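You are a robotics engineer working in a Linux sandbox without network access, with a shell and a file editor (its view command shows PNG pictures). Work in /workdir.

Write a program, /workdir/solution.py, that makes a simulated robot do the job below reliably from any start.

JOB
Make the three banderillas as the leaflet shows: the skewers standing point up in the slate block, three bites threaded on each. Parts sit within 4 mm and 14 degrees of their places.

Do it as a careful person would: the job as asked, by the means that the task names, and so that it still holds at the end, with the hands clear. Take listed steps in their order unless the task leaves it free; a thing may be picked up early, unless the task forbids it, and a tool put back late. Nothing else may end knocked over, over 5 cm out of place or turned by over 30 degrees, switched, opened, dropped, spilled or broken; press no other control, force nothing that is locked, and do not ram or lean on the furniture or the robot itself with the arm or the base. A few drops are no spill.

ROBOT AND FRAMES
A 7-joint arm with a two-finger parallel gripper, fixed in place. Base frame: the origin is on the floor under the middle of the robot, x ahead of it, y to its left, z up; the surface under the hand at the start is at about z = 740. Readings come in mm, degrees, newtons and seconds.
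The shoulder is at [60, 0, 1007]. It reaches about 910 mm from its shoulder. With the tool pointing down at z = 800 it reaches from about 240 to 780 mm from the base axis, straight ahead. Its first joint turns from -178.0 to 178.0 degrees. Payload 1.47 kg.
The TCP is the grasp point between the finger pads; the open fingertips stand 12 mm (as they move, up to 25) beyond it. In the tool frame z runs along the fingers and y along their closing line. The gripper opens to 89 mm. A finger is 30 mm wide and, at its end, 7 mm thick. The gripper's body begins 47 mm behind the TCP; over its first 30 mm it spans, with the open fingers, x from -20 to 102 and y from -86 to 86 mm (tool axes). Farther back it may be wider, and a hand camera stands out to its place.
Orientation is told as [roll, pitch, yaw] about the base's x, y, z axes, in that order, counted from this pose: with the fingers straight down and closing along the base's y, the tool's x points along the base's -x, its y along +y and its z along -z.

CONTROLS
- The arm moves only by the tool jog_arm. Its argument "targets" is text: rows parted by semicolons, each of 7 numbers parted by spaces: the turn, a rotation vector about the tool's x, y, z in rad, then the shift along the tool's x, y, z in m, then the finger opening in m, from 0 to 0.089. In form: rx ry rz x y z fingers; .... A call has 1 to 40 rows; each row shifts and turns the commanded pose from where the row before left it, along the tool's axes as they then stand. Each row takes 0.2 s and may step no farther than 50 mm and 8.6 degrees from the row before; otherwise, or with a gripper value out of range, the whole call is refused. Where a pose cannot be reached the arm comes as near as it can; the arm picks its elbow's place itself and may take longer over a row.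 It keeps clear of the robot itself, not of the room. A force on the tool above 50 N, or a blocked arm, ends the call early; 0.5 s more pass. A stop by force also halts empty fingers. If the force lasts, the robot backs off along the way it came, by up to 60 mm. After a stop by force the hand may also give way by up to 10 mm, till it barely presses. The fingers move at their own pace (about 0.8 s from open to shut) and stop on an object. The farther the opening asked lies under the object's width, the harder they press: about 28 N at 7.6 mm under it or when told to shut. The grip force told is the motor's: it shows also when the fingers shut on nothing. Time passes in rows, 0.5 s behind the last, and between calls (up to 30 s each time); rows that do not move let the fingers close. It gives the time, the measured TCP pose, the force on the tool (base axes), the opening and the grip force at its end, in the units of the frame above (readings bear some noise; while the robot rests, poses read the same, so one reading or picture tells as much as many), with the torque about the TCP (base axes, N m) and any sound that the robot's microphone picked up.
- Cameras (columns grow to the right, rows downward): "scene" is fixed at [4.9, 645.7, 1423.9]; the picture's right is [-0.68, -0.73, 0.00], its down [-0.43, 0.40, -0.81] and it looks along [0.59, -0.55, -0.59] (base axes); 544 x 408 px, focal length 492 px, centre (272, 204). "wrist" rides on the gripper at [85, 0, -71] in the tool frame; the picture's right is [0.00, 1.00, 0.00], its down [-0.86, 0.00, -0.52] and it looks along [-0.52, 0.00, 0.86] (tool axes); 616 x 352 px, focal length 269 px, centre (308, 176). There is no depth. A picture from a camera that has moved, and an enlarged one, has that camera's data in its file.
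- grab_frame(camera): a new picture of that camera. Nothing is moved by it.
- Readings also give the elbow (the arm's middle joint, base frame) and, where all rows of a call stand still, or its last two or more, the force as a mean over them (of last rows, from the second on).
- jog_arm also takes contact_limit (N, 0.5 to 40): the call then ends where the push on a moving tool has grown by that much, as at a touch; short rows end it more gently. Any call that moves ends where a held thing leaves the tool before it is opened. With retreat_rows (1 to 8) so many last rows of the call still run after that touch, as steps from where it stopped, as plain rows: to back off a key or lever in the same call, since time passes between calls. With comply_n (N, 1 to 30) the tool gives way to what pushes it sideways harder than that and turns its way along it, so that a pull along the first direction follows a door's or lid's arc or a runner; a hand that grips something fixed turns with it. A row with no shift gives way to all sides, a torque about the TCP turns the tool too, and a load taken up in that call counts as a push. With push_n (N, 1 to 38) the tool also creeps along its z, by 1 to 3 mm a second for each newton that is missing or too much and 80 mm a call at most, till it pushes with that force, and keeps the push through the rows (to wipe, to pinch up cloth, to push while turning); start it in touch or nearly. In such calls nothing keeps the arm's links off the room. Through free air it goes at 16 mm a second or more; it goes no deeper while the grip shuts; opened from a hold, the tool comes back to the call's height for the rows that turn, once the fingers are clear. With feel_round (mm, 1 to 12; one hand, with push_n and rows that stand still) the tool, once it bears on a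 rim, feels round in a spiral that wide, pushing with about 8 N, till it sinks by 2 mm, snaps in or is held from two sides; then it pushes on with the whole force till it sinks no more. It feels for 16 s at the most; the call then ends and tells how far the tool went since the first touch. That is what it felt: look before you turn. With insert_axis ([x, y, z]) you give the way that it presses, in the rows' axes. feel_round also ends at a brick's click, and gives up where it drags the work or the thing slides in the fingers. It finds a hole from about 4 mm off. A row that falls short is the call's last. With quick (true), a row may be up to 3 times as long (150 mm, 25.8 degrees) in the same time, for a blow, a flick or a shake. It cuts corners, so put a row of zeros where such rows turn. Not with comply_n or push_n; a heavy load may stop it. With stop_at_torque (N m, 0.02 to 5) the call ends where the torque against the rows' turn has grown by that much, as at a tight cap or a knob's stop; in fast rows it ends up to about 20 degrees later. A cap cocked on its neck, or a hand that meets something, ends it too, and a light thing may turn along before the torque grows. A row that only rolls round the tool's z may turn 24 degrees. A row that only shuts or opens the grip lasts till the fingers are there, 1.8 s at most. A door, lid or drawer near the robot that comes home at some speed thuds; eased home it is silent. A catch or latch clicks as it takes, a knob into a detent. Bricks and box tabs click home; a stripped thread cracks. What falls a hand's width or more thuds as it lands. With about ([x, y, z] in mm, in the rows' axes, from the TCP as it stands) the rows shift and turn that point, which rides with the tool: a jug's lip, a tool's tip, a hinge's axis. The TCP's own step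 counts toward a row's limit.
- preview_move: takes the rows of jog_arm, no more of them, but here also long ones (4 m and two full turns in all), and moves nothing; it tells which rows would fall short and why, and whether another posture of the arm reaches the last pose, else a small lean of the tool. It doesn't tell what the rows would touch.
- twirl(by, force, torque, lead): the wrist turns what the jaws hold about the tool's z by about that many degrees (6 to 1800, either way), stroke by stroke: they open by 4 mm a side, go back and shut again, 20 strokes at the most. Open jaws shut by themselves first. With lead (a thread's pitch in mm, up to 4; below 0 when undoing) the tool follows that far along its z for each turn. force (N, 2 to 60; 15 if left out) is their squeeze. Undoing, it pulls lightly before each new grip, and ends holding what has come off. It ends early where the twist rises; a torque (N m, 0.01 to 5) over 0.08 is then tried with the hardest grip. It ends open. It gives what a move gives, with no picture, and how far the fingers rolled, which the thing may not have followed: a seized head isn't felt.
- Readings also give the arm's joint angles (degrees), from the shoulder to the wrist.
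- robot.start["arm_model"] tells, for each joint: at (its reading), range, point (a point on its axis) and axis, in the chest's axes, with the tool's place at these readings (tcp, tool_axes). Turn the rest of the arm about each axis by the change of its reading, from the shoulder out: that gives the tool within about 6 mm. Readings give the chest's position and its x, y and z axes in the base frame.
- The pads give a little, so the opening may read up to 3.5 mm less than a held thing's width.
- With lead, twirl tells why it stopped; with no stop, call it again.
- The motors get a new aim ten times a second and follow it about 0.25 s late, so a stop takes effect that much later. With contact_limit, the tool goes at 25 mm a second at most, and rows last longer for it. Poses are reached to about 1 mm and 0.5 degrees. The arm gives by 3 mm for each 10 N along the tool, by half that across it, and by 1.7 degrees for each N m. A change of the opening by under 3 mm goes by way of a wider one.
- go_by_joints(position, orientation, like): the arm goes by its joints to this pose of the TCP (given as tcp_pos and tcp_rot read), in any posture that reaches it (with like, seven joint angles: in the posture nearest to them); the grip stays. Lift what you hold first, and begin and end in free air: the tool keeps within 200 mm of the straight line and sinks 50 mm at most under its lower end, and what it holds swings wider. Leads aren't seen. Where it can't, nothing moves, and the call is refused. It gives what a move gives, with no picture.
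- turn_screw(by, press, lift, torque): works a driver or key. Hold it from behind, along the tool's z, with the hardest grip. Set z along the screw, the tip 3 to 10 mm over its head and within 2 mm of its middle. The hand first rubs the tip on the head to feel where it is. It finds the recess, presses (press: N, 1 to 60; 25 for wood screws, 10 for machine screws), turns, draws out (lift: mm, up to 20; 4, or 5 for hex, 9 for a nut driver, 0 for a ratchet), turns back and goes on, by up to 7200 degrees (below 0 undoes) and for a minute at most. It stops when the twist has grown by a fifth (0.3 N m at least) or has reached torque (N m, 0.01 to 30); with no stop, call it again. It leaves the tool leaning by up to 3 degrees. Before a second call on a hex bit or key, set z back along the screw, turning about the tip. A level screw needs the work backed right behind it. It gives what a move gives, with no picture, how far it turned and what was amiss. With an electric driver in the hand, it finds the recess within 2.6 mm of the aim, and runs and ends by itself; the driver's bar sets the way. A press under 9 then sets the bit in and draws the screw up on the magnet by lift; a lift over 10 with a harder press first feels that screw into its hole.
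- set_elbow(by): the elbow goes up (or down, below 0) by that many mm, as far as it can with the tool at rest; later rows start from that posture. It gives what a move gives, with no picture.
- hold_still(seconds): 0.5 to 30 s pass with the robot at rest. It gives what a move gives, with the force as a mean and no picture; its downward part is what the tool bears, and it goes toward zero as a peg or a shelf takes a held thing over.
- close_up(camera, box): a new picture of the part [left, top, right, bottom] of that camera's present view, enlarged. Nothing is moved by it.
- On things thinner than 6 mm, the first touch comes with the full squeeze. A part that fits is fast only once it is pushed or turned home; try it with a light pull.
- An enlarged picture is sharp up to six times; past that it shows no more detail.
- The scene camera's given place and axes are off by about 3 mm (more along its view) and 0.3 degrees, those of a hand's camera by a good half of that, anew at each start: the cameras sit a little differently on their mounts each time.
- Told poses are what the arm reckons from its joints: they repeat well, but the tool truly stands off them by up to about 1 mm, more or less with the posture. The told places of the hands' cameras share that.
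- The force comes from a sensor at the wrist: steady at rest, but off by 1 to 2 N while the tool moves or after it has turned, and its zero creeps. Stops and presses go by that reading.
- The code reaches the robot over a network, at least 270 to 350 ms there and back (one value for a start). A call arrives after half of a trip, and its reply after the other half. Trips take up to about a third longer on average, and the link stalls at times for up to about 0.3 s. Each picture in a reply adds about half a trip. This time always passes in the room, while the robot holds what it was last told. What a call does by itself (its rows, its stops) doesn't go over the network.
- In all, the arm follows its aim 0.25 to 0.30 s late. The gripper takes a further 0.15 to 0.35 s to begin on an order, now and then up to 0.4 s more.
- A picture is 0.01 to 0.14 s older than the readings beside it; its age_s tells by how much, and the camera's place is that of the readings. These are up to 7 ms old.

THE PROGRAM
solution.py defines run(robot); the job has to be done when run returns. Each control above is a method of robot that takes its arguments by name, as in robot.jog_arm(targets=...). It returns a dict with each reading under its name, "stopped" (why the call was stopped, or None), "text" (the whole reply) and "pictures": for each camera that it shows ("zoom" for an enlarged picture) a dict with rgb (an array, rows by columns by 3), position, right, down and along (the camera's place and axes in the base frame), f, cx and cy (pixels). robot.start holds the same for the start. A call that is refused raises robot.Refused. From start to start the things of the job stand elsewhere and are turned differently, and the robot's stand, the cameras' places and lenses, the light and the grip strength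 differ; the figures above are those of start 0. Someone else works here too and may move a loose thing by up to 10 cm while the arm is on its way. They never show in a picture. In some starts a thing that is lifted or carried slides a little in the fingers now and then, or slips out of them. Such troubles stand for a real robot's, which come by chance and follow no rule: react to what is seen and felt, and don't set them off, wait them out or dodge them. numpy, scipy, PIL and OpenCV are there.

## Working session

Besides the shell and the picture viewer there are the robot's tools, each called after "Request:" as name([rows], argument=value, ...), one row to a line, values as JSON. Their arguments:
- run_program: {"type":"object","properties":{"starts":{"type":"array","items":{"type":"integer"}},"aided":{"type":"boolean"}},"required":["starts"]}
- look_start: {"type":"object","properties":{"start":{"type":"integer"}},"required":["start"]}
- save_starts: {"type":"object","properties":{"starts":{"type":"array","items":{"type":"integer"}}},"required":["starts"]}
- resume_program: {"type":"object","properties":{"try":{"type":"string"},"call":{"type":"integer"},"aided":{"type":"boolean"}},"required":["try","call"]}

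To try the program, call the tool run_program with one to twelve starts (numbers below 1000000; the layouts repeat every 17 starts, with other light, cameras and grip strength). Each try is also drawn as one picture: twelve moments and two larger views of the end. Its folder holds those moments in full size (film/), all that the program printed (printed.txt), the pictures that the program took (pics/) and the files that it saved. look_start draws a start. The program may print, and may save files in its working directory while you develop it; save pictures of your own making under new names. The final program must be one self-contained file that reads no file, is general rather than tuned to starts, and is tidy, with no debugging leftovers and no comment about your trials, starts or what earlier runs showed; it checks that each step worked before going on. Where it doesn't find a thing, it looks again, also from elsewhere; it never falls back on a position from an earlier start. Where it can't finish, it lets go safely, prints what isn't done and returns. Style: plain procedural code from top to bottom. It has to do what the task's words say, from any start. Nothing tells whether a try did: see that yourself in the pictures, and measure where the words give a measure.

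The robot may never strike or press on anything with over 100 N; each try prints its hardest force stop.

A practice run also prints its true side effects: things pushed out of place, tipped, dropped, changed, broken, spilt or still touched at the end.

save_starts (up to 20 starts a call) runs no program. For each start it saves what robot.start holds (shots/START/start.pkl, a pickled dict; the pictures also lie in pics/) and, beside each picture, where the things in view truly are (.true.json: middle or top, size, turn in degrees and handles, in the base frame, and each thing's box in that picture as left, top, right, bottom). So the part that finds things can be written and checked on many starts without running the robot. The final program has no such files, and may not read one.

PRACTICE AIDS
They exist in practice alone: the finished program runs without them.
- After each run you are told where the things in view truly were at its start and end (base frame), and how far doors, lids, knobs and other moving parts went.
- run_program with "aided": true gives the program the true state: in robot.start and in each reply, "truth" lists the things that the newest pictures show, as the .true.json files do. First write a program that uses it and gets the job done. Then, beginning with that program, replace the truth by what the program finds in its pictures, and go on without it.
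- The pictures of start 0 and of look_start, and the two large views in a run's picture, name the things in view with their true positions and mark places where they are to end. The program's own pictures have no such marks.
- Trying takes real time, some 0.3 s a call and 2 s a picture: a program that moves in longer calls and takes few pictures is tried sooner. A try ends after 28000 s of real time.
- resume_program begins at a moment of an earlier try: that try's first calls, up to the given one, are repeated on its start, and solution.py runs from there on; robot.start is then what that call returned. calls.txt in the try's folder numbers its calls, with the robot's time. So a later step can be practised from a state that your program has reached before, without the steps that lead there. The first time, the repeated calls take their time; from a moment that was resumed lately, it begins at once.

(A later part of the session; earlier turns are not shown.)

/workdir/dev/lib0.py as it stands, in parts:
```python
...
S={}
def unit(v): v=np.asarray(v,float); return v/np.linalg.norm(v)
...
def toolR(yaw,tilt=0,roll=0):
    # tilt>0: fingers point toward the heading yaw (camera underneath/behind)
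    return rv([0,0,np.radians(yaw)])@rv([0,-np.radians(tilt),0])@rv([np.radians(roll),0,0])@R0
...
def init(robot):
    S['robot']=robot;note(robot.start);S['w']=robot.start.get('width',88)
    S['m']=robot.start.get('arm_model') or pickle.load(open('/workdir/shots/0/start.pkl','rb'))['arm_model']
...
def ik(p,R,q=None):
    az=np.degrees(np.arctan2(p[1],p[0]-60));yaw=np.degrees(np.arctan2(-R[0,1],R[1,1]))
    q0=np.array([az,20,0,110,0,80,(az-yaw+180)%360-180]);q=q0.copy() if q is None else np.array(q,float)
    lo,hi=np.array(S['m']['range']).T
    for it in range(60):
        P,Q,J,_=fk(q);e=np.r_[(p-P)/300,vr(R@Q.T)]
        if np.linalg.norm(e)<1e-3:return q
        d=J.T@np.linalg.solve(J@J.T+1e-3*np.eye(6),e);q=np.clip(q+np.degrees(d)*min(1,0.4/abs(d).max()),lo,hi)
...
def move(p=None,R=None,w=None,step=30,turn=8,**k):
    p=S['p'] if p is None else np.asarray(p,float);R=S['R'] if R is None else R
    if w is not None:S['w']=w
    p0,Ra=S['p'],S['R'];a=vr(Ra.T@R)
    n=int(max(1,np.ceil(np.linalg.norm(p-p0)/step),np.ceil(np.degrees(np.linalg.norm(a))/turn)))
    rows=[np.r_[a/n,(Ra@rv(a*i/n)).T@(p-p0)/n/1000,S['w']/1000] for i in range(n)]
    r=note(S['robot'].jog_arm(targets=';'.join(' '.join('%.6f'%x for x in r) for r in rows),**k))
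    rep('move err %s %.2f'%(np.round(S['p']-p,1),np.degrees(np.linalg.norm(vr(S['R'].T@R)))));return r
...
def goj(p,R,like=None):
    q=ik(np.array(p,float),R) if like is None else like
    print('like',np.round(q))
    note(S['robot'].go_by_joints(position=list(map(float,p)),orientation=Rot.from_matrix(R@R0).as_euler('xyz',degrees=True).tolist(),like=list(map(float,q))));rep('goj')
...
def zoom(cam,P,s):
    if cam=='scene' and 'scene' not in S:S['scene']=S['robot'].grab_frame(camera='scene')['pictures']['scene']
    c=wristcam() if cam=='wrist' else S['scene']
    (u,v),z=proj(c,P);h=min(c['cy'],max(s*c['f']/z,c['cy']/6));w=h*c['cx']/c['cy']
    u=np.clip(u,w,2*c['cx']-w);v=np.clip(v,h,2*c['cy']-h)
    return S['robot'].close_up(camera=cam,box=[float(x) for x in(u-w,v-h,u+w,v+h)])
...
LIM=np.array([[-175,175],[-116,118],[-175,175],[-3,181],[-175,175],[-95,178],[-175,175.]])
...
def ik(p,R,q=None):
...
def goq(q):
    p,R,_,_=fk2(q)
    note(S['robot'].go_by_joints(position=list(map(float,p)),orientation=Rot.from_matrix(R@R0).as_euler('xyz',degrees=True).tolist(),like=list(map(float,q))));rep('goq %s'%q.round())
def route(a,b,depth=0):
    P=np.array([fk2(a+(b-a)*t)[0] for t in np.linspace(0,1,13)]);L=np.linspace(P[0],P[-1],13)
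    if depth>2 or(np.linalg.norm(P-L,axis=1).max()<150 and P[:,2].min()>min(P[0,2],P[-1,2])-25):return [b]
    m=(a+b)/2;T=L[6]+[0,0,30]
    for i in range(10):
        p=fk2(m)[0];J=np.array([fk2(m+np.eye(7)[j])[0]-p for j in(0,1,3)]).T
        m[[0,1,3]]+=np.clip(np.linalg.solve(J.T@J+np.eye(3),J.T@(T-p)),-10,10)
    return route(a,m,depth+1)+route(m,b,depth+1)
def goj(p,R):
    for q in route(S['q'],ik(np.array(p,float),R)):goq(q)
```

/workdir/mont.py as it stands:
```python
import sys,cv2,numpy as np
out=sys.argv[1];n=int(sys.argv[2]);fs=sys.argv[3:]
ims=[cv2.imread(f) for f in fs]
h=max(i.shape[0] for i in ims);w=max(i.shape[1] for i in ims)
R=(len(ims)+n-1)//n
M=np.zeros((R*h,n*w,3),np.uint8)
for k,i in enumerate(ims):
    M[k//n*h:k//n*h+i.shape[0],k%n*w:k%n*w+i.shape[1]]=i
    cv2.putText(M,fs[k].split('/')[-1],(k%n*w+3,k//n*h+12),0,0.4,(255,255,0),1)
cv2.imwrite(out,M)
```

Request:
resume_program(try="010_start1", call=39, aided=true)

```text
start 1: the program ran to its end; ended at 131 s after 55 calls; force stops 0; side effects: none; picture: runs/011_start1/film.png
truly, at the start (base frame, mm): slate block middle [597.0, 128.0, 756.0], turned -25.0 degrees; skewer middle [698.0, 437.0, 746.0], turned 74.0 degrees; cheese cube middle [396.0, 193.0, 750.0], turned -130.0 degrees; cherry pepper middle [535.0, 506.0, 760.0], turned 13.0 degrees; green olive middle [360.0, 323.0, 753.0], turned -108.0 degrees; skewer middle [810.0, -1.0, 746.0], turned 88.0 degrees; chorizo piece middle [624.0, 286.0, 749.0], turned 27.0 degrees; cocktail onion middle [425.0, 252.0, 749.0], turned 46.0 degrees; black olive middle [742.0, 249.0, 751.0], turned 9.0 degrees; skewer middle [699.0, -116.0, 746.0], turned 74.0 degrees; cheese cube middle [885.0, -5.0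, 750.0], turned 12.0 degrees; cherry pepper middle [703.0, -15.0, 750.0], turned -117.0 degrees; green olive middle [495.0, 298.0, 753.0], turned -148.0 degrees; small board middle [595.0, -80.0, 745.0], turned -90.0 degrees
truly, at the end (base frame, mm): slate block middle [597.0, 128.0, 756.0], turned -25.0 degrees; skewer middle [525.0, 162.0, 814.0], turned 65.0 degrees; cheese cube middle [392.0, 265.0, 750.0], turned -132.0 degrees; cherry pepper middle [525.0, 162.0, 798.0], turned 53.0 degrees; green olive middle [360.0, 323.0, 753.0], turned -108.0 degrees; skewer middle [810.0, -1.0, 746.0], turned 88.0 degrees; chorizo piece middle [624.0, 286.0, 749.0], turned 27.0 degrees; cocktail onion middle [425.0, 252.0, 749.0], turned 46.0 degrees; black olive middle [742.0, 249.0, 751.0], turned 9.0 degrees; skewer middle [699.0, -116.0, 746.0], turned 74.0 degrees; cheese cube middle [885.0, -5.0, 750.0], turned 12.0 degrees; cherry pepper middle [703.0, -15.0, 750.0], turned -117.0 degrees; green olive middle [524.0, 162.0, 822.0], turned -130.0 degrees; small board middle [595.0, -80.0, 745.0], turned -90.0 degrees; small board middle [545.0, 492.0, 745.0], turned -89.0 degrees; leaflet middle [886.0, 304.0, 873.0], turned -95.0 degrees
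.0, 162.0, 857.0], 'size': [28.0, 28.0, 21.0], 'yaw': 38.0, 'tilt': 0, 'foot_top_z': [846.0, 867.0]}
grip 104.8 [521.2, 155.6, 875.3] [-0.2, 19.8, -114.8] F [0.1, -0.2, 0.3] w 49.9 0.1 q [13, 4, 1, 133, 28, 34, -73] el 1295.9 None
TRUTH {'name': 'cherry pepper', 'centre': [525.0, 162.0, 798.0], 'size': [28.0, 28.0, 21.0], 'yaw': 53.0, 'tilt': 0, 'foot_top_z': [788.0, 809.0]}
move err [-0.6  0.   0. ] 0.32 106.7 [520.6, 155.6, 945.3] [0.1, 19.9, -114.8] F [0.2, -0.6, 0.3] w 49.9 0.1 q [13, -3, 1, 129, 23, 44, -67] el 1303.0 None
goq [ -8.   0.  42. 130.   4.  30.  -9.] 109.6 [489.9, 294.2, 930.9] [-0.1, 19.9, -140.2] F [0.2, -0.1, 0.2] w 49.9 0.0 q [21, 0, 12, 130, 4, 30, -9] el 1300.0 None
move err [-0.2 -0.5 -0.2] 0.36 111.3 [489.8, 293.3, 820.7] [-0.1, 20.1, -139.7] F [-0.3, 0.0, -0.1] w 49.9 0.0 q [22, 14, 12, 135, 0, 11, -7] el 1279.0 None
move err [ 0.9 -0.3 -0.3] 0.41 114.6 [490.9, 293.5, 770.6] [0.4, 20.1, -140.0] F [0.0, -0.5, 0.2] w 49.9 0.0 q [26, 22, 7, 135, -4, 4, -4] el 1259.1 None
grip 116.9 [490.7, 293.5, 770.6] [0.4, 20.0, -140.0] F [0.0, -0.3, 0.2] w 21.6 28.1 q [26, 22, 7, 135, -4, 4, -4] el 1259.1 None
move err [ 0.3 -0.   0.7] 0.15 118.9 [490.3, 293.8, 931.6] [-0.1, 19.9, -140.1] F [0.5, -0.3, 0.1] w 21.6 27.6 q [21, 0, 13, 130, 4, 30, -9] el 1300.0 None
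goq [ -0.  -2.  14. 129.  24.  42. -68.] 121.2 [521.9, 156.7, 931.9] [0.1, 19.9, -115.1] F [-0.2, -0.1, 0.2] w 21.6 27.8 q [11, -2, 3, 130, 24, 42, -67] el 1301.9 None
move err [-0.2  0.2 -0.6] 0.10 122.5 [521.9, 157.1, 910.0] [0.0, 19.9, -115.0] F [0.1, 0.0, 0.2] w 21.6 27.8 q [11, 0, 3, 131, 25, 39, -69] el 1299.9 None
TRUTH {'name': 'green olive', 'centre': [525.0, 163.0, 893.0], 'size': [22.0, 22.0, 26.0], 'yaw': -123.0, 'tilt': 0, 'foot_top_z': [880.0, 906.0]}
move err [0.1 0.1 0. ] 0.14 126.1 [522.2, 157.0, 876.6] [0.0, 19.9, -115.1] F [-0.1, 0.0, 0.0] w 21.6 28.1 q [11, 4, 3, 133, 28, 34, -72] el 1296.0 None
TRUTH {'name': 'green olive', 'centre': [525.0, 162.0, 859.0], 'size': [22.0, 22.0, 26.0], 'yaw': -123.0, 'tilt': 0, 'foot_top_z': [846.0, 872.0]}
grip 128.8 [522.4, 156.9, 876.9] [-0.4, 20.1, -115.2] F [-0.1, 0.1, -0.1] w 49.7 0.1 q [11, 4, 3, 132, 28, 34, -73] el 1295.9 None
TRUTH {'name': 'green olive', 'centre': [524.0, 162.0, 822.0], 'size': [22.0, 22.0, 26.0], 'yaw': -130.0, 'tilt': 0, 'foot_top_z': [809.0, 835.0]}
move err [-0.6 -0.3  0.4] 0.56 130.7 [521.8, 156.6, 947.3] [0.0, 20.3, -114.7] F [0.1, -0.2, -0.3] w 49.7 0.1 q [11, -3, 3, 128, 23, 44, -67] el 1302.0 None
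```

```bash
cd /workdir; P=$(ls -d runs/*|tail -1); head -24 $P/printed.txt|cut -c1-190; python3 mont.py pics/a.png 4 $(ls $P/pics/*zoom.png | tail -n 12); cat $P/calls.txt | tail -3
```

```text
move err [0.4 1.  0.1] 0.10 51.5 [498.6, 107.2, 965.5] [0.4, 65.0, -114.7] F [-0.1, -0.1, 0.0] w 49.9 0.0 q [102, -47, -108, 121, -143, -35, 67] el 1195.0 None
move err [ 0.   0.7 -2.6] 14.12 54.1 [500.0, 100.7, 977.4] [-3.7, 12.3, -144.5] F [-0.3, -0.4, -0.2] w 49.9 0.0 q [176, -18, -166, 92, -175, -61, 152] el 1271.1 None
goq [ 16.  -4.  -3. 119.  -0.  65.  13.] 59.9 [500.2, 100.2, 979.8] [0.0, 0.2, -180.0] F [0.0, -0.6, 0.3] w 49.9 0.0 q [22, -4, -9, 119, -1, 64, 13] el 1303.1 None
goq [ 26. -26.   1. 155.  15.  34. -34.] 61.8 [391.3, 188.2, 927.7] [-0.1, 20.0, -129.8] F [-0.4, -0.2, 0.0] w 49.9 0.1 q [26, -26, 0, 155, 15, 34, -34] el 1293.1 None
move err [ 0.4 -0.4  0.3] 0.50 63.6 [392.2, 187.6, 818.2] [0.3, 20.1, -130.3] F [0.1, -0.3, 0.6] w 49.9 0.0 q [38, -7, -6, 160, 34, 9, -50] el 1303.9 None
move err [1.  0.2 0.1] 0.36 67.0 [392.8, 188.2, 768.0] [0.0, 19.7, -129.8] F [0.1, 0.1, -0.2] w 49.9 0.0 q [44, 6, -6, 153, 76, 5, -87] el 1291.9 None
grip 68.9 [392.0, 187.9, 768.1] [-0.1, 19.9, -129.9] F [-0.5, 0.7, 0.5] w 0.0 20.2 q [44, 6, -6, 153, 76, 5, -88] el 1293.1 None
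move err [-0.2 -0.1 -0.5] 0.22 71.0 [391.6, 187.9, 927.4] [0.0, 19.8, -129.9] F [0.1, 0.3, -0.6] w 0.0 20.2 q [29, -26, -2, 155, 12, 33, -33] el 1293.0 None
goq [  6.  -2.   8. 130.  24.  42. -68.] 72.8 [522.2, 156.3, 928.9] [-0.1, 20.1, -114.9] F [-0.2, 0.2, 0.0] w 0.0 20.4 q [8, -2, 6, 130, 24, 42, -68] el 1300.8 None
move err [-0.5  0.   0.8] 0.14 73.9 [521.4, 156.6, 908.9] [0.0, 20.1, -114.9] F [0.0, 0.4, 0.5] w 0.0 20.8 q [8, 0, 6, 131, 25, 38, -70] el 1300.0 None
TRUTH {'name': 'cheese cube', 'centre': [392.0, 265.0, 750.0], 'size': [22.0, 22.0, 20.0], 'yaw': -132.0, 'tilt': 0, 'foot_top_z': [740.0, 760.0]}
move err [ 0.9  0.4 24.8] 0.42 76.8 [522.8, 157.0, 898.9] [0.3, 20.3, -114.8] F [0.1, -0.1, 1.2] w 0.0 22.6 q [8, 1, 6, 132, 26, 36, -71] el 1299.0 stopped in row 5: the force on the tool ch
TRUTH {'name': 'cheese cube', 'centre': [392.0, 265.0, 750.0], 'size': [22.0, 22.0, 20.0], 'yaw': -132.0, 'tilt': 0, 'foot_top_z': [740.0, 760.0]}
grip 79.8 [521.9, 156.2, 899.1] [0.0, 19.7, -115.3] F [-0.1, -0.2, 0.0] w 49.9 0.1 q [8, 1, 6, 132, 26, 37, -70] el 1299.0 None
TRUTH {'name': 'cheese cube', 'centre': [392.0, 265.0, 750.0], 'size': [22.0, 22.0, 20.0], 'yaw': -132.0, 'tilt': 0, 'foot_top_z': [740.0, 760.0]}
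move err [-0.8  0.2 -0.1] 0.10 81.8 [521.1, 156.4, 969.0] [0.1, 19.7, -115.3] F [-0.1, 0.0, 0.0] w 49.9 0.0 q [7, -5, 6, 126, 22, 48, -65] el 1302.9 None
goq [47. 30.  0. 87. -4. 43. 10.] 85.3 [529.8, 501.7, 937.6] [0.1, 20.1, -139.9] F [-0.1, 0.4, -0.2] w 49.9 0.0 q [45, 30, 3, 88, -6, 43, 11] el 1234.0 None
move err [ 0.4 -0.   0.7] 0.14 87.0 [530.4, 501.8, 829.1] [0.1, 20.1, -140.0] F [0.1, 0.1, 0.2] w 49.9 0.1 q [47, 39, 1, 93, -6, 29, 12] el 1203.1 None
move err [-0.2  0.1  0.3] 0.14 90.4 [529.8, 501.9, 778.7] [0.1, 20.1, -140.0] F [-0.2, 0.1, 0.1] w 49.9 0.1 q [47, 44, 0, 93, -7, 23, 13] el 1180.9 None
grip 92.7 [529.2, 501.7, 779.0] [-0.2, 19.9, -140.0] F [0.0, 0.4, 1.3] w 26.4 28.0 q [47, 44, 0, 93, -6, 24, 12] el 1182.0 None
move err [ 0.8  0.5 -1.4] 0.28 94.8 [530.8, 502.3, 937.0] [-0.2, 19.8, -140.0] F [-0.3, 0.0, -0.7] w 26.4 27.8 q [46, 31, 2, 87, -5, 43, 10] el 1232.1 None
goq [  7.  -2.   7. 130.  24.  42. -68.] 97.3 [521.1, 155.7, 929.8] [-0.2, 19.8, -114.8] F [-0.3, 0.2, 0.0] w 26.4 27.9 q [13, -2, 1, 130, 24, 42, -68] el 1301.0 None
move err [1.2 0.2 0.2] 0.46 98.4 [522.8, 156.1, 909.2] [0.1, 20.3, -115.3] F [0.0, 0.2, -0.3] w 26.4 27.5 q [13, 0, 1, 131, 26, 38, -70] el 1300.0 None
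TRUTH {'name': 'cherry pepper', 'centre': [525.0, 162.0, 891.0], 'size': [28.0, 28.0, 21.0], 'yaw': 38.0, 'tilt': 0, 'foot_top_z': [880.0, 901.0]}
92 129.1 s grab_frame
93 130.7 s jog_arm
94 131.1 s close_up
```

View /workdir/pics/a.png

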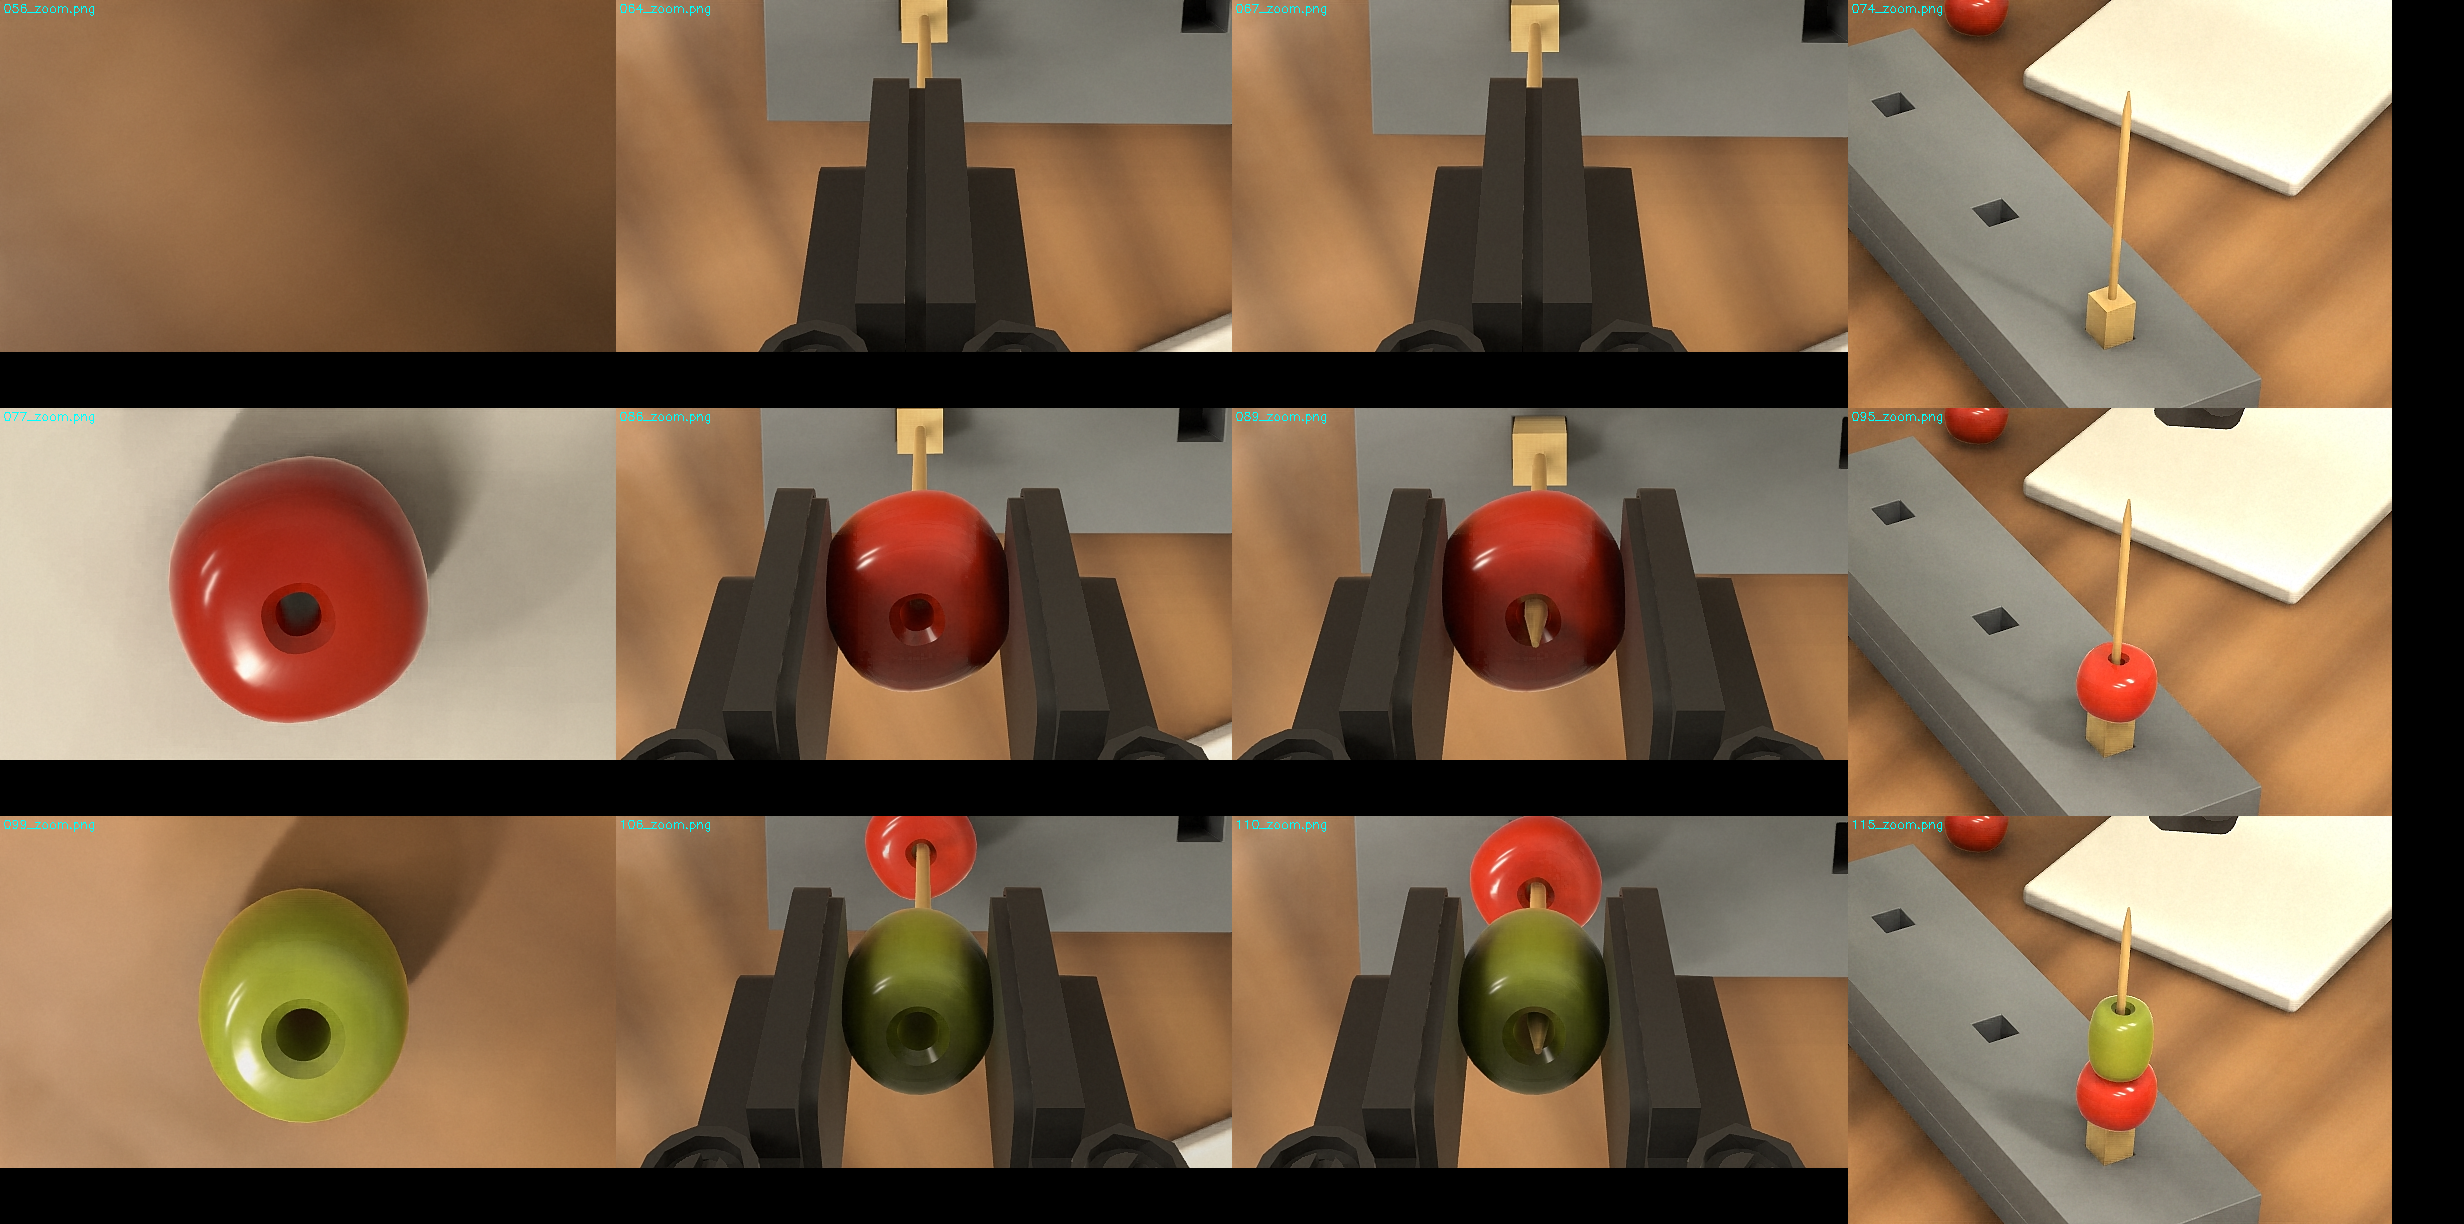

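```bash
cd /workdir; cat > solution.py <<'E'
import sys;sys.path.insert(0,'/workdir/dev')
from lib0 import *
import lib0
def run(robot):
    init(robot);S['w']=89
    goj([500,100,980.],toolR(180,0))
    for c,yaw in(([396,193,750],-90),([425,252,749.5],-90),([495,298,753],-90),([535,506,760.5],-110),([624,286,749],-120),([742,249,751.5],-150),([703,-15,750.5],140)):
        R=toolR(yaw,15)
        try:
            v=R@unit([-.5,0,.86])
            P=np.array(c)-190*v-R@[85,0,-70]
            if ik(P,R) is None:continue
            goj(P+[0,0,60],R);move(P,R);zoom('wrist',c,18);move(P+[0,0,60],R)
        except Exception as e:print(c,e)
    goj([500,100,980.],toolR(180,0))
    for tilt in(-45,-65,-80):
      for lo,hi in((-95,8),(0,178)):
        LIM[5]=lo,hi
        for h in(0,30,60,90):
            q=ik(np.array([520,0,930.]),toolR(180+h,tilt))
            if q is None:print('X',tilt,h,'none');continue
            try:
                for m in route(S['q'],q):goq(m)
                print('X',tilt,h,'ok',q.round(),S['q'].round())
            except robot.Refused as e:print('X',tilt,h,'REF',q.round(),m.round(),e)
E
```

```text
(no output)
```

Request:
run_program(starts=[1], aided=true)

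```text
start 1: the program ran to its end; ended at 107 s after 50 calls; force stops 0; side effects: none; picture: runs/012_start1/film.png
truly, at the start (base frame, mm): slate block middle [597.0, 128.0, 756.0], turned -25.0 degrees; skewer middle [698.0, 437.0, 746.0], turned 74.0 degrees; cheese cube middle [396.0, 193.0, 750.0], turned -130.0 degrees; cherry pepper middle [535.0, 506.0, 760.0], turned 13.0 degrees; green olive middle [360.0, 323.0, 753.0], turned -108.0 degrees; skewer middle [810.0, -1.0, 746.0], turned 88.0 degrees; chorizo piece middle [624.0, 286.0, 749.0], turned 27.0 degrees; cocktail onion middle [425.0, 252.0, 749.0], turned 46.0 degrees; black olive middle [742.0, 249.0, 751.0], turned 9.0 degrees; skewer middle [699.0, -116.0, 746.0], turned 74.0 degrees; cheese cube middle [885.0, -5.0, 750.0], turned 12.0 degrees; cherry pepper middle [703.0, -15.0, 750.0], turned -117.0 degrees; green olive middle [495.0, 298.0, 753.0], turned -148.0 degrees; small board middle [595.0, -80.0, 745.0], turned -90.0 degrees
truly, at the end (base frame, mm): slate block middle [597.0, 128.0, 756.0], turned -25.0 degrees; skewer middle [698.0, 437.0, 746.0], turned 74.0 degrees; cheese cube middle [396.0, 193.0, 750.0], turned -130.0 degrees; cherry pepper middle [535.0, 506.0, 760.0], turned 13.0 degrees; green olive middle [360.0, 323.0, 753.0], turned -108.0 degrees; skewer middle [810.0, -1.0, 746.0], turned 88.0 degrees; chorizo piece middle [624.0, 286.0, 749.0], turned 27.0 degrees; cocktail onion middle [425.0, 252.0, 749.0], turned 46.0 degrees; black olive middle [742.0, 249.0, 751.0], turned 9.0 degrees; skewer middle [699.0, -116.0, 746.0], turned 74.0 degrees; cheese cube middle [885.0, -5.0, 750.0], turned 12.0 degrees; cherry pepper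 middle [703.0, -15.0, 750.0], turned -117.0 degrees; green olive middle [495.0, 298.0, 753.0], turned -148.0 degrees; small board middle [595.0, -80.0, 745.0], turned -90.0 degrees
, -49, -35, -42] el 1125.1 None
X -80 30 ok [-29.  29.   0. 150. -59. -79.   1.] [-99.  62.  66. 159. -49. -35. -42.]
goq [-77. -32.  57. 158. -55. -41. -34.] 86.6 [520.7, 0.5, 982.8] [57.5, -3.2, -88.6] F [-0.3, 0.0, 0.2] w 88.8 0.2 q [-73, -30, 54, 159, -54, -39, -36] el 1276.2 None
goq [-74.  -6.  48. 156. -61. -47. -26.] 88.2 [520.0, 0.4, 975.1] [56.7, 29.4, -90.0] F [-0.5, 0.2, 0.2] w 88.8 0.1 q [-73, -6, 48, 156, -61, -47, -26] el 1302.2 None
goq [-62.  21.  31. 148. -72. -60. -10.] 89.8 [519.7, 0.2, 959.9] [50.5, 64.5, -92.7] F [-0.2, -0.1, 0.1] w 88.8 0.0 q [-64, 21, 32, 148, -72, -59, -11] el 1264.0 None
goq [-30.  41.  -4. 118. -95. -84.  21.] 91.6 [519.6, 0.5, 929.5] [-1.6, 80.1, -121.8] F [0.0, 0.1, 0.3] w 88.8 0.0 q [-30, 41, -4, 118, -95, -84, 21] el 1195.1 None
X -80 60 ok [-30.  41.  -4. 118. -95. -84.  21.] [-30.  41.  -4. 118. -95. -84.  21.]
goq [ -46.   64.   32.   75. -138.  -87.   51.] 93.5 [520.2, -0.0, 930.2] [-0.4, 80.0, -90.2] F [-0.4, -0.2, 0.0] w 88.8 0.0 q [-44, 63, 29, 75, -136, -88, 49] el 1097.0 None
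X -80 90 ok [ -46.   64.   32.   75. -138.  -87.   51.] [ -44.   63.   29.   75. -136.  -88.   49.]
X -80 0 none
goq [-54.   3.  24. 151. -71. -50.  -2.] 96.0 [519.7, 0.6, 975.3] [44.8, 51.2, -102.0] F [-0.9, 0.4, -0.1] w 88.8 0.0 q [-51, 3, 21, 151, -71, -51, -2] el 1297.2 None
goq [-20. -18.  20. 162.  -7. -12. -53.] 98.4 [519.9, 0.0, 959.5] [45.7, 17.3, -111.0] F [-0.7, -0.2, 0.1] w 88.8 0.0 q [-21, -18, 20, 162, -9, -12, -52] el 1301.1 None
goq [ -18.  -20.   15.  147.   58.   26. -104.] 100.7 [520.2, 0.8, 975.1] [23.0, 33.6, -118.5] F [-0.3, 0.1, 0.3] w 88.8 0.1 q [-17, -20, 14, 147, 57, 25, -104] el 1300.0 None
goq [ -30.   -5.   11.  156.  122.   63. -155.] 103.2 [520.3, -0.2, 930.2] [1.5, 80.0, -148.4] F [0.0, 0.1, 0.1] w 88.8 0.0 q [-27, -5, 7, 156, 122, 63, -155] el 1303.0 None
X -80 30 ok [ -30.   -5.   11.  156.  122.   63. -155.] [ -27.   -5.    7.  156.  122.   63. -155.]
goq [ -49.   12.   19.  136.   82.   78. -147.] 105.1 [519.9, -0.6, 929.5] [-0.1, 80.0, -120.1] F [-0.1, 0.3, 0.0] w 88.8 0.1 q [-47, 12, 17, 136, 82, 79, -147] el 1283.2 None
X -80 60 ok [ -49.   12.   19.  136.   82.   78. -147.] [ -47.   12.   17.  136.   82.   79. -147.]
goq [ -27.   29.   -2.  109.   62.  102. -144.] 106.7 [519.9, -0.0, 929.8] [-0.1, 80.1, -90.3] F [-0.1, -0.2, 0.0] w 88.8 0.1 q [-28, 29, -2, 109, 62, 102, -144] el 1237.2 None
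X -80 90 ok [ -27.   29.   -2.  109.   62.  102. -144.] [ -28.   29.   -2.  109.   62.  102. -144.]
```

```bash
cd /workdir; P=$(ls -d runs/*|tail -1); grep '^X' $P/printed.txt|cut -c1-190; python3 mont.py pics/a.png 4 $(ls $P/pics/*zoom.png | tail -n 12); cat $P/calls.txt | tail -3
```

```text
X -45 0 ok [ -0. -12.   0. 161.   0. -14.   0.] [ -3. -12.   1. 161.  -7. -14.   5.]
X -45 30 ok [ -16.    5.  -11.  136. -103.  -38.   60.] [  -9.    6.  -18.  136. -102.  -39.   59.]
X -45 60 ok [ -25.   23.   -2.  111. -124.  -59.   57.] [ -24.   23.   -4.  111. -123.  -60.   56.]
X -45 90 ok [ -22.   41.    0.   83. -138.  -80.   52.] [ -20.   41.   -3.   83. -137.  -81.   50.]
X -45 0 ok [  53.  -22.  -64.  148. -105.    9.   85.] [  53.  -22.  -64.  147. -106.    8.   86.]
X -45 30 ok [   1.  -13.   -5.  148.   77.   22. -102.] [   2.  -13.   -5.  148.   76.   22. -101.]
X -45 60 ok [  -4.   -4.  -13.  136.   59.   53. -116.] [  -2.   -4.  -14.  136.   58.   52. -116.]
X -45 90 ok [ -23.   11.    4.  117.   43.   75. -129.] [ -22.   11.    3.  117.   43.   76. -129.]
X -65 0 ok [  0.   5.  -0. 167.   0. -57.   0.] [  2.   5.  -2. 167.  -0. -56.   0.]
X -65 30 ok [-28.  14.  -3. 150. -68. -59.  16.] [-27.  14.  -3. 150. -68. -59.  16.]
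X -65 60 ok [ -31.   31.   -2.  118. -105.  -71.   33.] [ -31.   31.   -2.  118. -105.  -71.   33.]
X -65 90 ok [ -33.   52.   12.   80. -132.  -87.   47.] [ -32.   51.    9.   80. -131.  -88.   46.]
X -65 0 ok [ -47.  -22.   52.  152.  167.   24. -152.] [ -48.  -22.   52.  152.  167.   24. -151.]
X -65 30 ok [ -14.  -11.    2.  152.  113.   42. -140.] [ -14.  -11.    2.  152.  113.   42. -140.]
X -65 60 ok [ -57.    3.   32.  137.   76.   66. -136.] [ -56.    3.   31.  137.   76.   67. -136.]
X -65 90 ok [ -25.   21.   -1.  112.   55.   90. -139.] [ -25.   21.   -1.  112.   55.   90. -139.]
X -80 0 none
X -80 30 ok [-29.  29.   0. 150. -59. -79.   1.] [-99.  62.  66. 159. -49. -35. -42.]
X -80 60 ok [-30.  41.  -4. 118. -95. -84.  21.] [-30.  41.  -4. 118. -95. -84.  21.]
X -80 90 ok [ -46.   64.   32.   75. -138.  -87.   51.] [ -44.   63.   29.   75. -136.  -88.   49.]
X -80 0 none
X -80 30 ok [ -30.   -5.   11.  156.  122.   63. -155.] [ -27.   -5.    7.  156.  122.   63. -155.]
X -80 60 ok [ -49.   12.   19.  136.   82.   78. -147.] [ -47.   12.   17.  136.   82.   79. -147.]
X -80 90 ok [ -27.   29.   -2.  109.   62.  102. -144.] [ -28.   29.   -2.  109.   62.  102. -144.]
48 103.2 s go_by_joints
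49 105.1 s go_by_joints
50 106.7 s go_by_joints
```

View /workdir/pics/a.png

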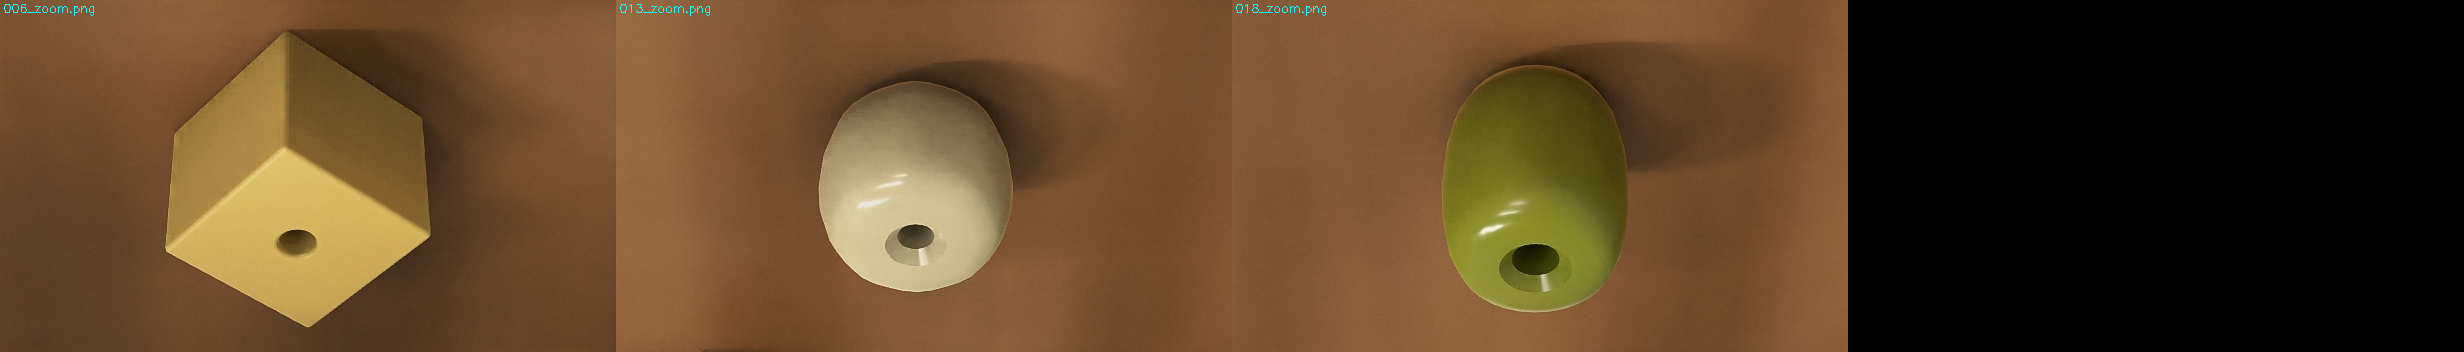

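```bash
cd /workdir; cat > solution.py <<'E'
import sys;sys.path.insert(0,'/workdir/dev')
from lib0 import *
import lib0
def run(robot):
    init(robot);S['w']=0
    for c in([535,506,760.5],[624,286,749],[742,249,751.5]):zoom('scene',c,18)
    move(S["p"]+[-30,-20,120])
    goj([500,100,980.],toolR(180,0))
    zoom('wrist',[703,-15,750.5],18);zoom('scene',[703,-15,750.5],18)
    for tilt in(-45,-65):
      for lo,hi in((0,178),(-95,8)):
        LIM[5]=lo,hi
        for h in(0,30,60,90):
            q=ik(np.array([520,0,930.]),toolR(180+h,tilt))
            if q is None:print('X',tilt,h,'none');continue
            try:
                for m in route(S['q'],q):goq(m)
                print('X',tilt,h,'ok',q.round(),S['q'].round())
            except robot.Refused as e:print('X',tilt,h,'REF',q.round(),m.round(),e)
    try:goq(np.array([-18.,  26.,   2., 128., -94., -63.,  29.]))
    except robot.Refused as e:print('X',e)
E
```

```text
(no output)
```

Request:
resume_program(try="006_start1", call=21)

```text
start 1: the program ran to its end; ended at 85 s after 33 calls; force stops 0; side effects: bn skewer0 is still touched; picture: runs/013_start1/film.png
truly, at the start (base frame, mm): slate block middle [597.0, 128.0, 756.0], turned -25.0 degrees; skewer middle [698.0, 437.0, 746.0], turned 74.0 degrees; cheese cube middle [396.0, 193.0, 750.0], turned -130.0 degrees; cherry pepper middle [535.0, 506.0, 760.0], turned 13.0 degrees; green olive middle [360.0, 323.0, 753.0], turned -108.0 degrees; skewer middle [810.0, -1.0, 746.0], turned 88.0 degrees; chorizo piece middle [624.0, 286.0, 749.0], turned 27.0 degrees; cocktail onion middle [425.0, 252.0, 749.0], turned 46.0 degrees; black olive middle [742.0, 249.0, 751.0], turned 9.0 degrees; skewer middle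 [699.0, -116.0, 746.0], turned 74.0 degrees; cheese cube middle [885.0, -5.0, 750.0], turned 12.0 degrees; cherry pepper middle [703.0, -15.0, 750.0], turned -117.0 degrees; green olive middle [495.0, 298.0, 753.0], turned -148.0 degrees; small board middle [595.0, -80.0, 745.0], turned -90.0 degrees
truly, at the end (base frame, mm): slate block middle [597.0, 128.0, 756.0], turned -25.0 degrees; skewer middle [524.0, 156.0, 953.0], turned 64.0 degrees; cheese cube middle [396.0, 193.0, 750.0], turned -130.0 degrees; cherry pepper middle [535.0, 506.0, 760.0], turned 13.0 degrees; green olive middle [360.0, 323.0, 753.0], turned -108.0 degrees; skewer middle [810.0, -1.0, 746.0], turned 88.0 degrees; chorizo piece middle [624.0, 286.0, 749.0], turned 27.0 degrees; cocktail onion middle [425.0, 252.0, 749.0], turned 46.0 degrees; black olive middle [742.0, 249.0, 751.0], turned 9.0 degrees; skewer middle [699.0, -116.0, 746.0], turned 74.0 degrees; cheese cube middle [885.0, -5.0, 750.0], turned 12.0 degrees; cherry pepper middle [703.0, -15.0, 750.0], turned -117.0 degrees; green olive middle [495.0, 298.0, 753.0], turned -148.0 degrees; small board middle [595.0, -80.0, 745.0], turned -90.0 degrees; small board middle [545.0, 491.0, 745.0], turned -89.0 degrees; leaflet middle [886.0, 304.0, 873.0], turned -95.0 degrees
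] it found no way there; nothing moved
goq [ -7. -20.  13. 152.  63.   7. -95.] 65.3 [520.0, -0.3, 974.5] [27.5, 36.4, -129.6] F [0.1, 0.0, -0.1] w 12.0 28.0 q [-5, -20, 11, 152, 62, 6, -93] el 1300.1 None
goq [ -14.  -11.    2.  152.  113.   42. -140.] 67.7 [519.8, -0.1, 930.2] [0.2, 64.8, -149.9] F [0.2, 0.2, -0.4] w 12.0 28.0 q [-13, -12, 1, 152, 113, 41, -140] el 1305.1 None
X -65 30 ok [ -14.  -11.    2.  152.  113.   42. -140.] [ -13.  -12.    1.  152.  113.   41. -140.]
goq [ -57.    3.   32.  137.   76.   66. -136.] 69.6 [520.0, 0.1, 930.5] [-0.4, 65.0, -120.5] F [0.0, 0.2, -0.4] w 12.0 27.9 q [-45, 3, 20, 137, 76, 67, -136] el 1297.1 None
X -65 60 ok [ -57.    3.   32.  137.   76.   66. -136.] [ -45.    3.   20.  137.   76.   67. -136.]
goq [ -25.   21.   -1.  112.   55.   90. -139.] 71.2 [520.0, 0.5, 930.4] [0.1, 65.3, -89.9] F [0.3, 0.4, 0.0] w 12.0 28.5 q [-25, 21, -1, 112, 55, 90, -139] el 1262.0 None
X -65 90 ok [ -25.   21.   -1.  112.   55.   90. -139.] [ -25.   21.   -1.  112.   55.   90. -139.]
goq [ -12.   -9.   -0.  132.   41.   54. -104.] 73.2 [519.6, 1.0, 974.9] [5.6, 33.7, -110.6] F [0.0, 0.0, -0.1] w 12.0 27.9 q [-16, -9, 4, 132, 42, 54, -105] el 1305.1 None
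goq [  0. -18.  -0. 150.  27.  17. -70.] 75.2 [519.7, 1.0, 960.0] [19.6, 28.7, -129.5] F [-0.1, 0.1, 0.0] w 12.0 27.8 q [2, -18, -1, 150, 27, 16, -69] el 1302.1 None
X -65 0 REF [  0.   5.  -0. 167.   0. -57.   0.] [  0.   5.  -0. 167.   0. -57.   0.] it found no way there; nothing moved
X -65 30 REF [-28.  14.  -3. 150. -68. -59.  16.] [-28.  14.  -3. 150. -68. -59.  16.] it found no way there; nothing moved
goq [-13. -14.  -2. 162. -39. -27. -18.] 78.8 [520.2, 0.6, 975.5] [44.4, 38.4, -116.0] F [0.1, 0.0, 0.2] w 12.0 27.8 q [-12, -14, -2, 162, -39, -27, -18] el 1304.0 None
goq [ -31.   31.   -2.  118. -105.  -71.   33.] 81.2 [520.2, 0.1, 930.3] [0.0, 65.1, -120.0] F [0.3, 0.3, -0.5] w 12.0 28.4 q [-31, 31, -1, 118, -105, -71, 33] el 1230.0 None
X -65 60 ok [ -31.   31.   -2.  118. -105.  -71.   33.] [ -31.   31.   -1.  118. -105.  -71.   33.]
goq [ -33.   52.   12.   80. -132.  -87.   47.] 83.1 [519.8, 0.5, 929.8] [0.0, 65.0, -90.0] F [0.0, -0.1, -0.3] w 12.0 27.6 q [-32, 51, 9, 80, -131, -88, 46] el 1150.1 None
X -65 90 ok [ -33.   52.   12.   80. -132.  -87.   47.] [ -32.   51.    9.   80. -131.  -88.   46.]
goq [-18.  26.   2. 128. -94. -63.  29.] 85.1 [514.0, 133.5, 929.7] [-0.3, 65.0, -115.7] F [0.4, 0.0, -0.3] w 12.0 28.0 q [-18, 26, 2, 128, -94, -63, 29] el 1248.2 None
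```

```bash
cd /workdir; P=$(ls -d runs/*|tail -1); grep '^X' $P/printed.txt|cut -c1-190; python3 mont.py pics/a.png 3 $(ls $P/pics/*zoom.png | tail -n 12)
```

```text
X -45 0 ok [  53.  -22.  -64.  148. -105.    9.   85.] [  53.  -22.  -63.  148. -104.    8.   85.]
X -45 30 ok [   1.  -13.   -5.  148.   77.   22. -102.] [   2.  -13.   -5.  148.   78.   22. -102.]
X -45 60 ok [  -4.   -4.  -13.  136.   59.   53. -116.] [  -3.   -4.  -13.  136.   59.   52. -116.]
X -45 90 ok [ -23.   11.    4.  117.   43.   75. -129.] [ -22.   11.    3.  117.   43.   76. -129.]
X -45 0 ok [ -0. -12.   0. 161.   0. -14.   0.] [ -2. -12.   1. 161.  -0. -14.   0.]
X -45 30 REF [ -16.    5.  -11.  136. -103.  -38.   60.] [ -16.    5.  -11.  136. -103.  -38.   60.] it found no way there; nothing moved
X -45 60 REF [ -25.   23.   -2.  111. -124.  -59.   57.] [ -25.   23.   -2.  111. -124.  -59.   57.] it found no way there; nothing moved
X -45 90 ok [ -22.   41.    0.   83. -138.  -80.   52.] [ -20.   41.   -2.   83. -137.  -81.   51.]
X -65 0 REF [ -47.  -22.   52.  152.  167.   24. -152.] [ -25.  -20.   38.  149.   91.   -2. -101.] it found no way there; nothing moved
X -65 30 ok [ -14.  -11.    2.  152.  113.   42. -140.] [ -13.  -12.    1.  152.  113.   41. -140.]
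X -65 60 ok [ -57.    3.   32.  137.   76.   66. -136.] [ -45.    3.   20.  137.   76.   67. -136.]
X -65 90 ok [ -25.   21.   -1.  112.   55.   90. -139.] [ -25.   21.   -1.  112.   55.   90. -139.]
X -65 0 REF [  0.   5.  -0. 167.   0. -57.   0.] [  0.   5.  -0. 167.   0. -57.   0.] it found no way there; nothing moved
X -65 30 REF [-28.  14.  -3. 150. -68. -59.  16.] [-28.  14.  -3. 150. -68. -59.  16.] it found no way there; nothing moved
X -65 60 ok [ -31.   31.   -2.  118. -105.  -71.   33.] [ -31.   31.   -1.  118. -105.  -71.   33.]
X -65 90 ok [ -33.   52.   12.   80. -132.  -87.   47.] [ -32.   51.    9.   80. -131.  -88.   46.]
```

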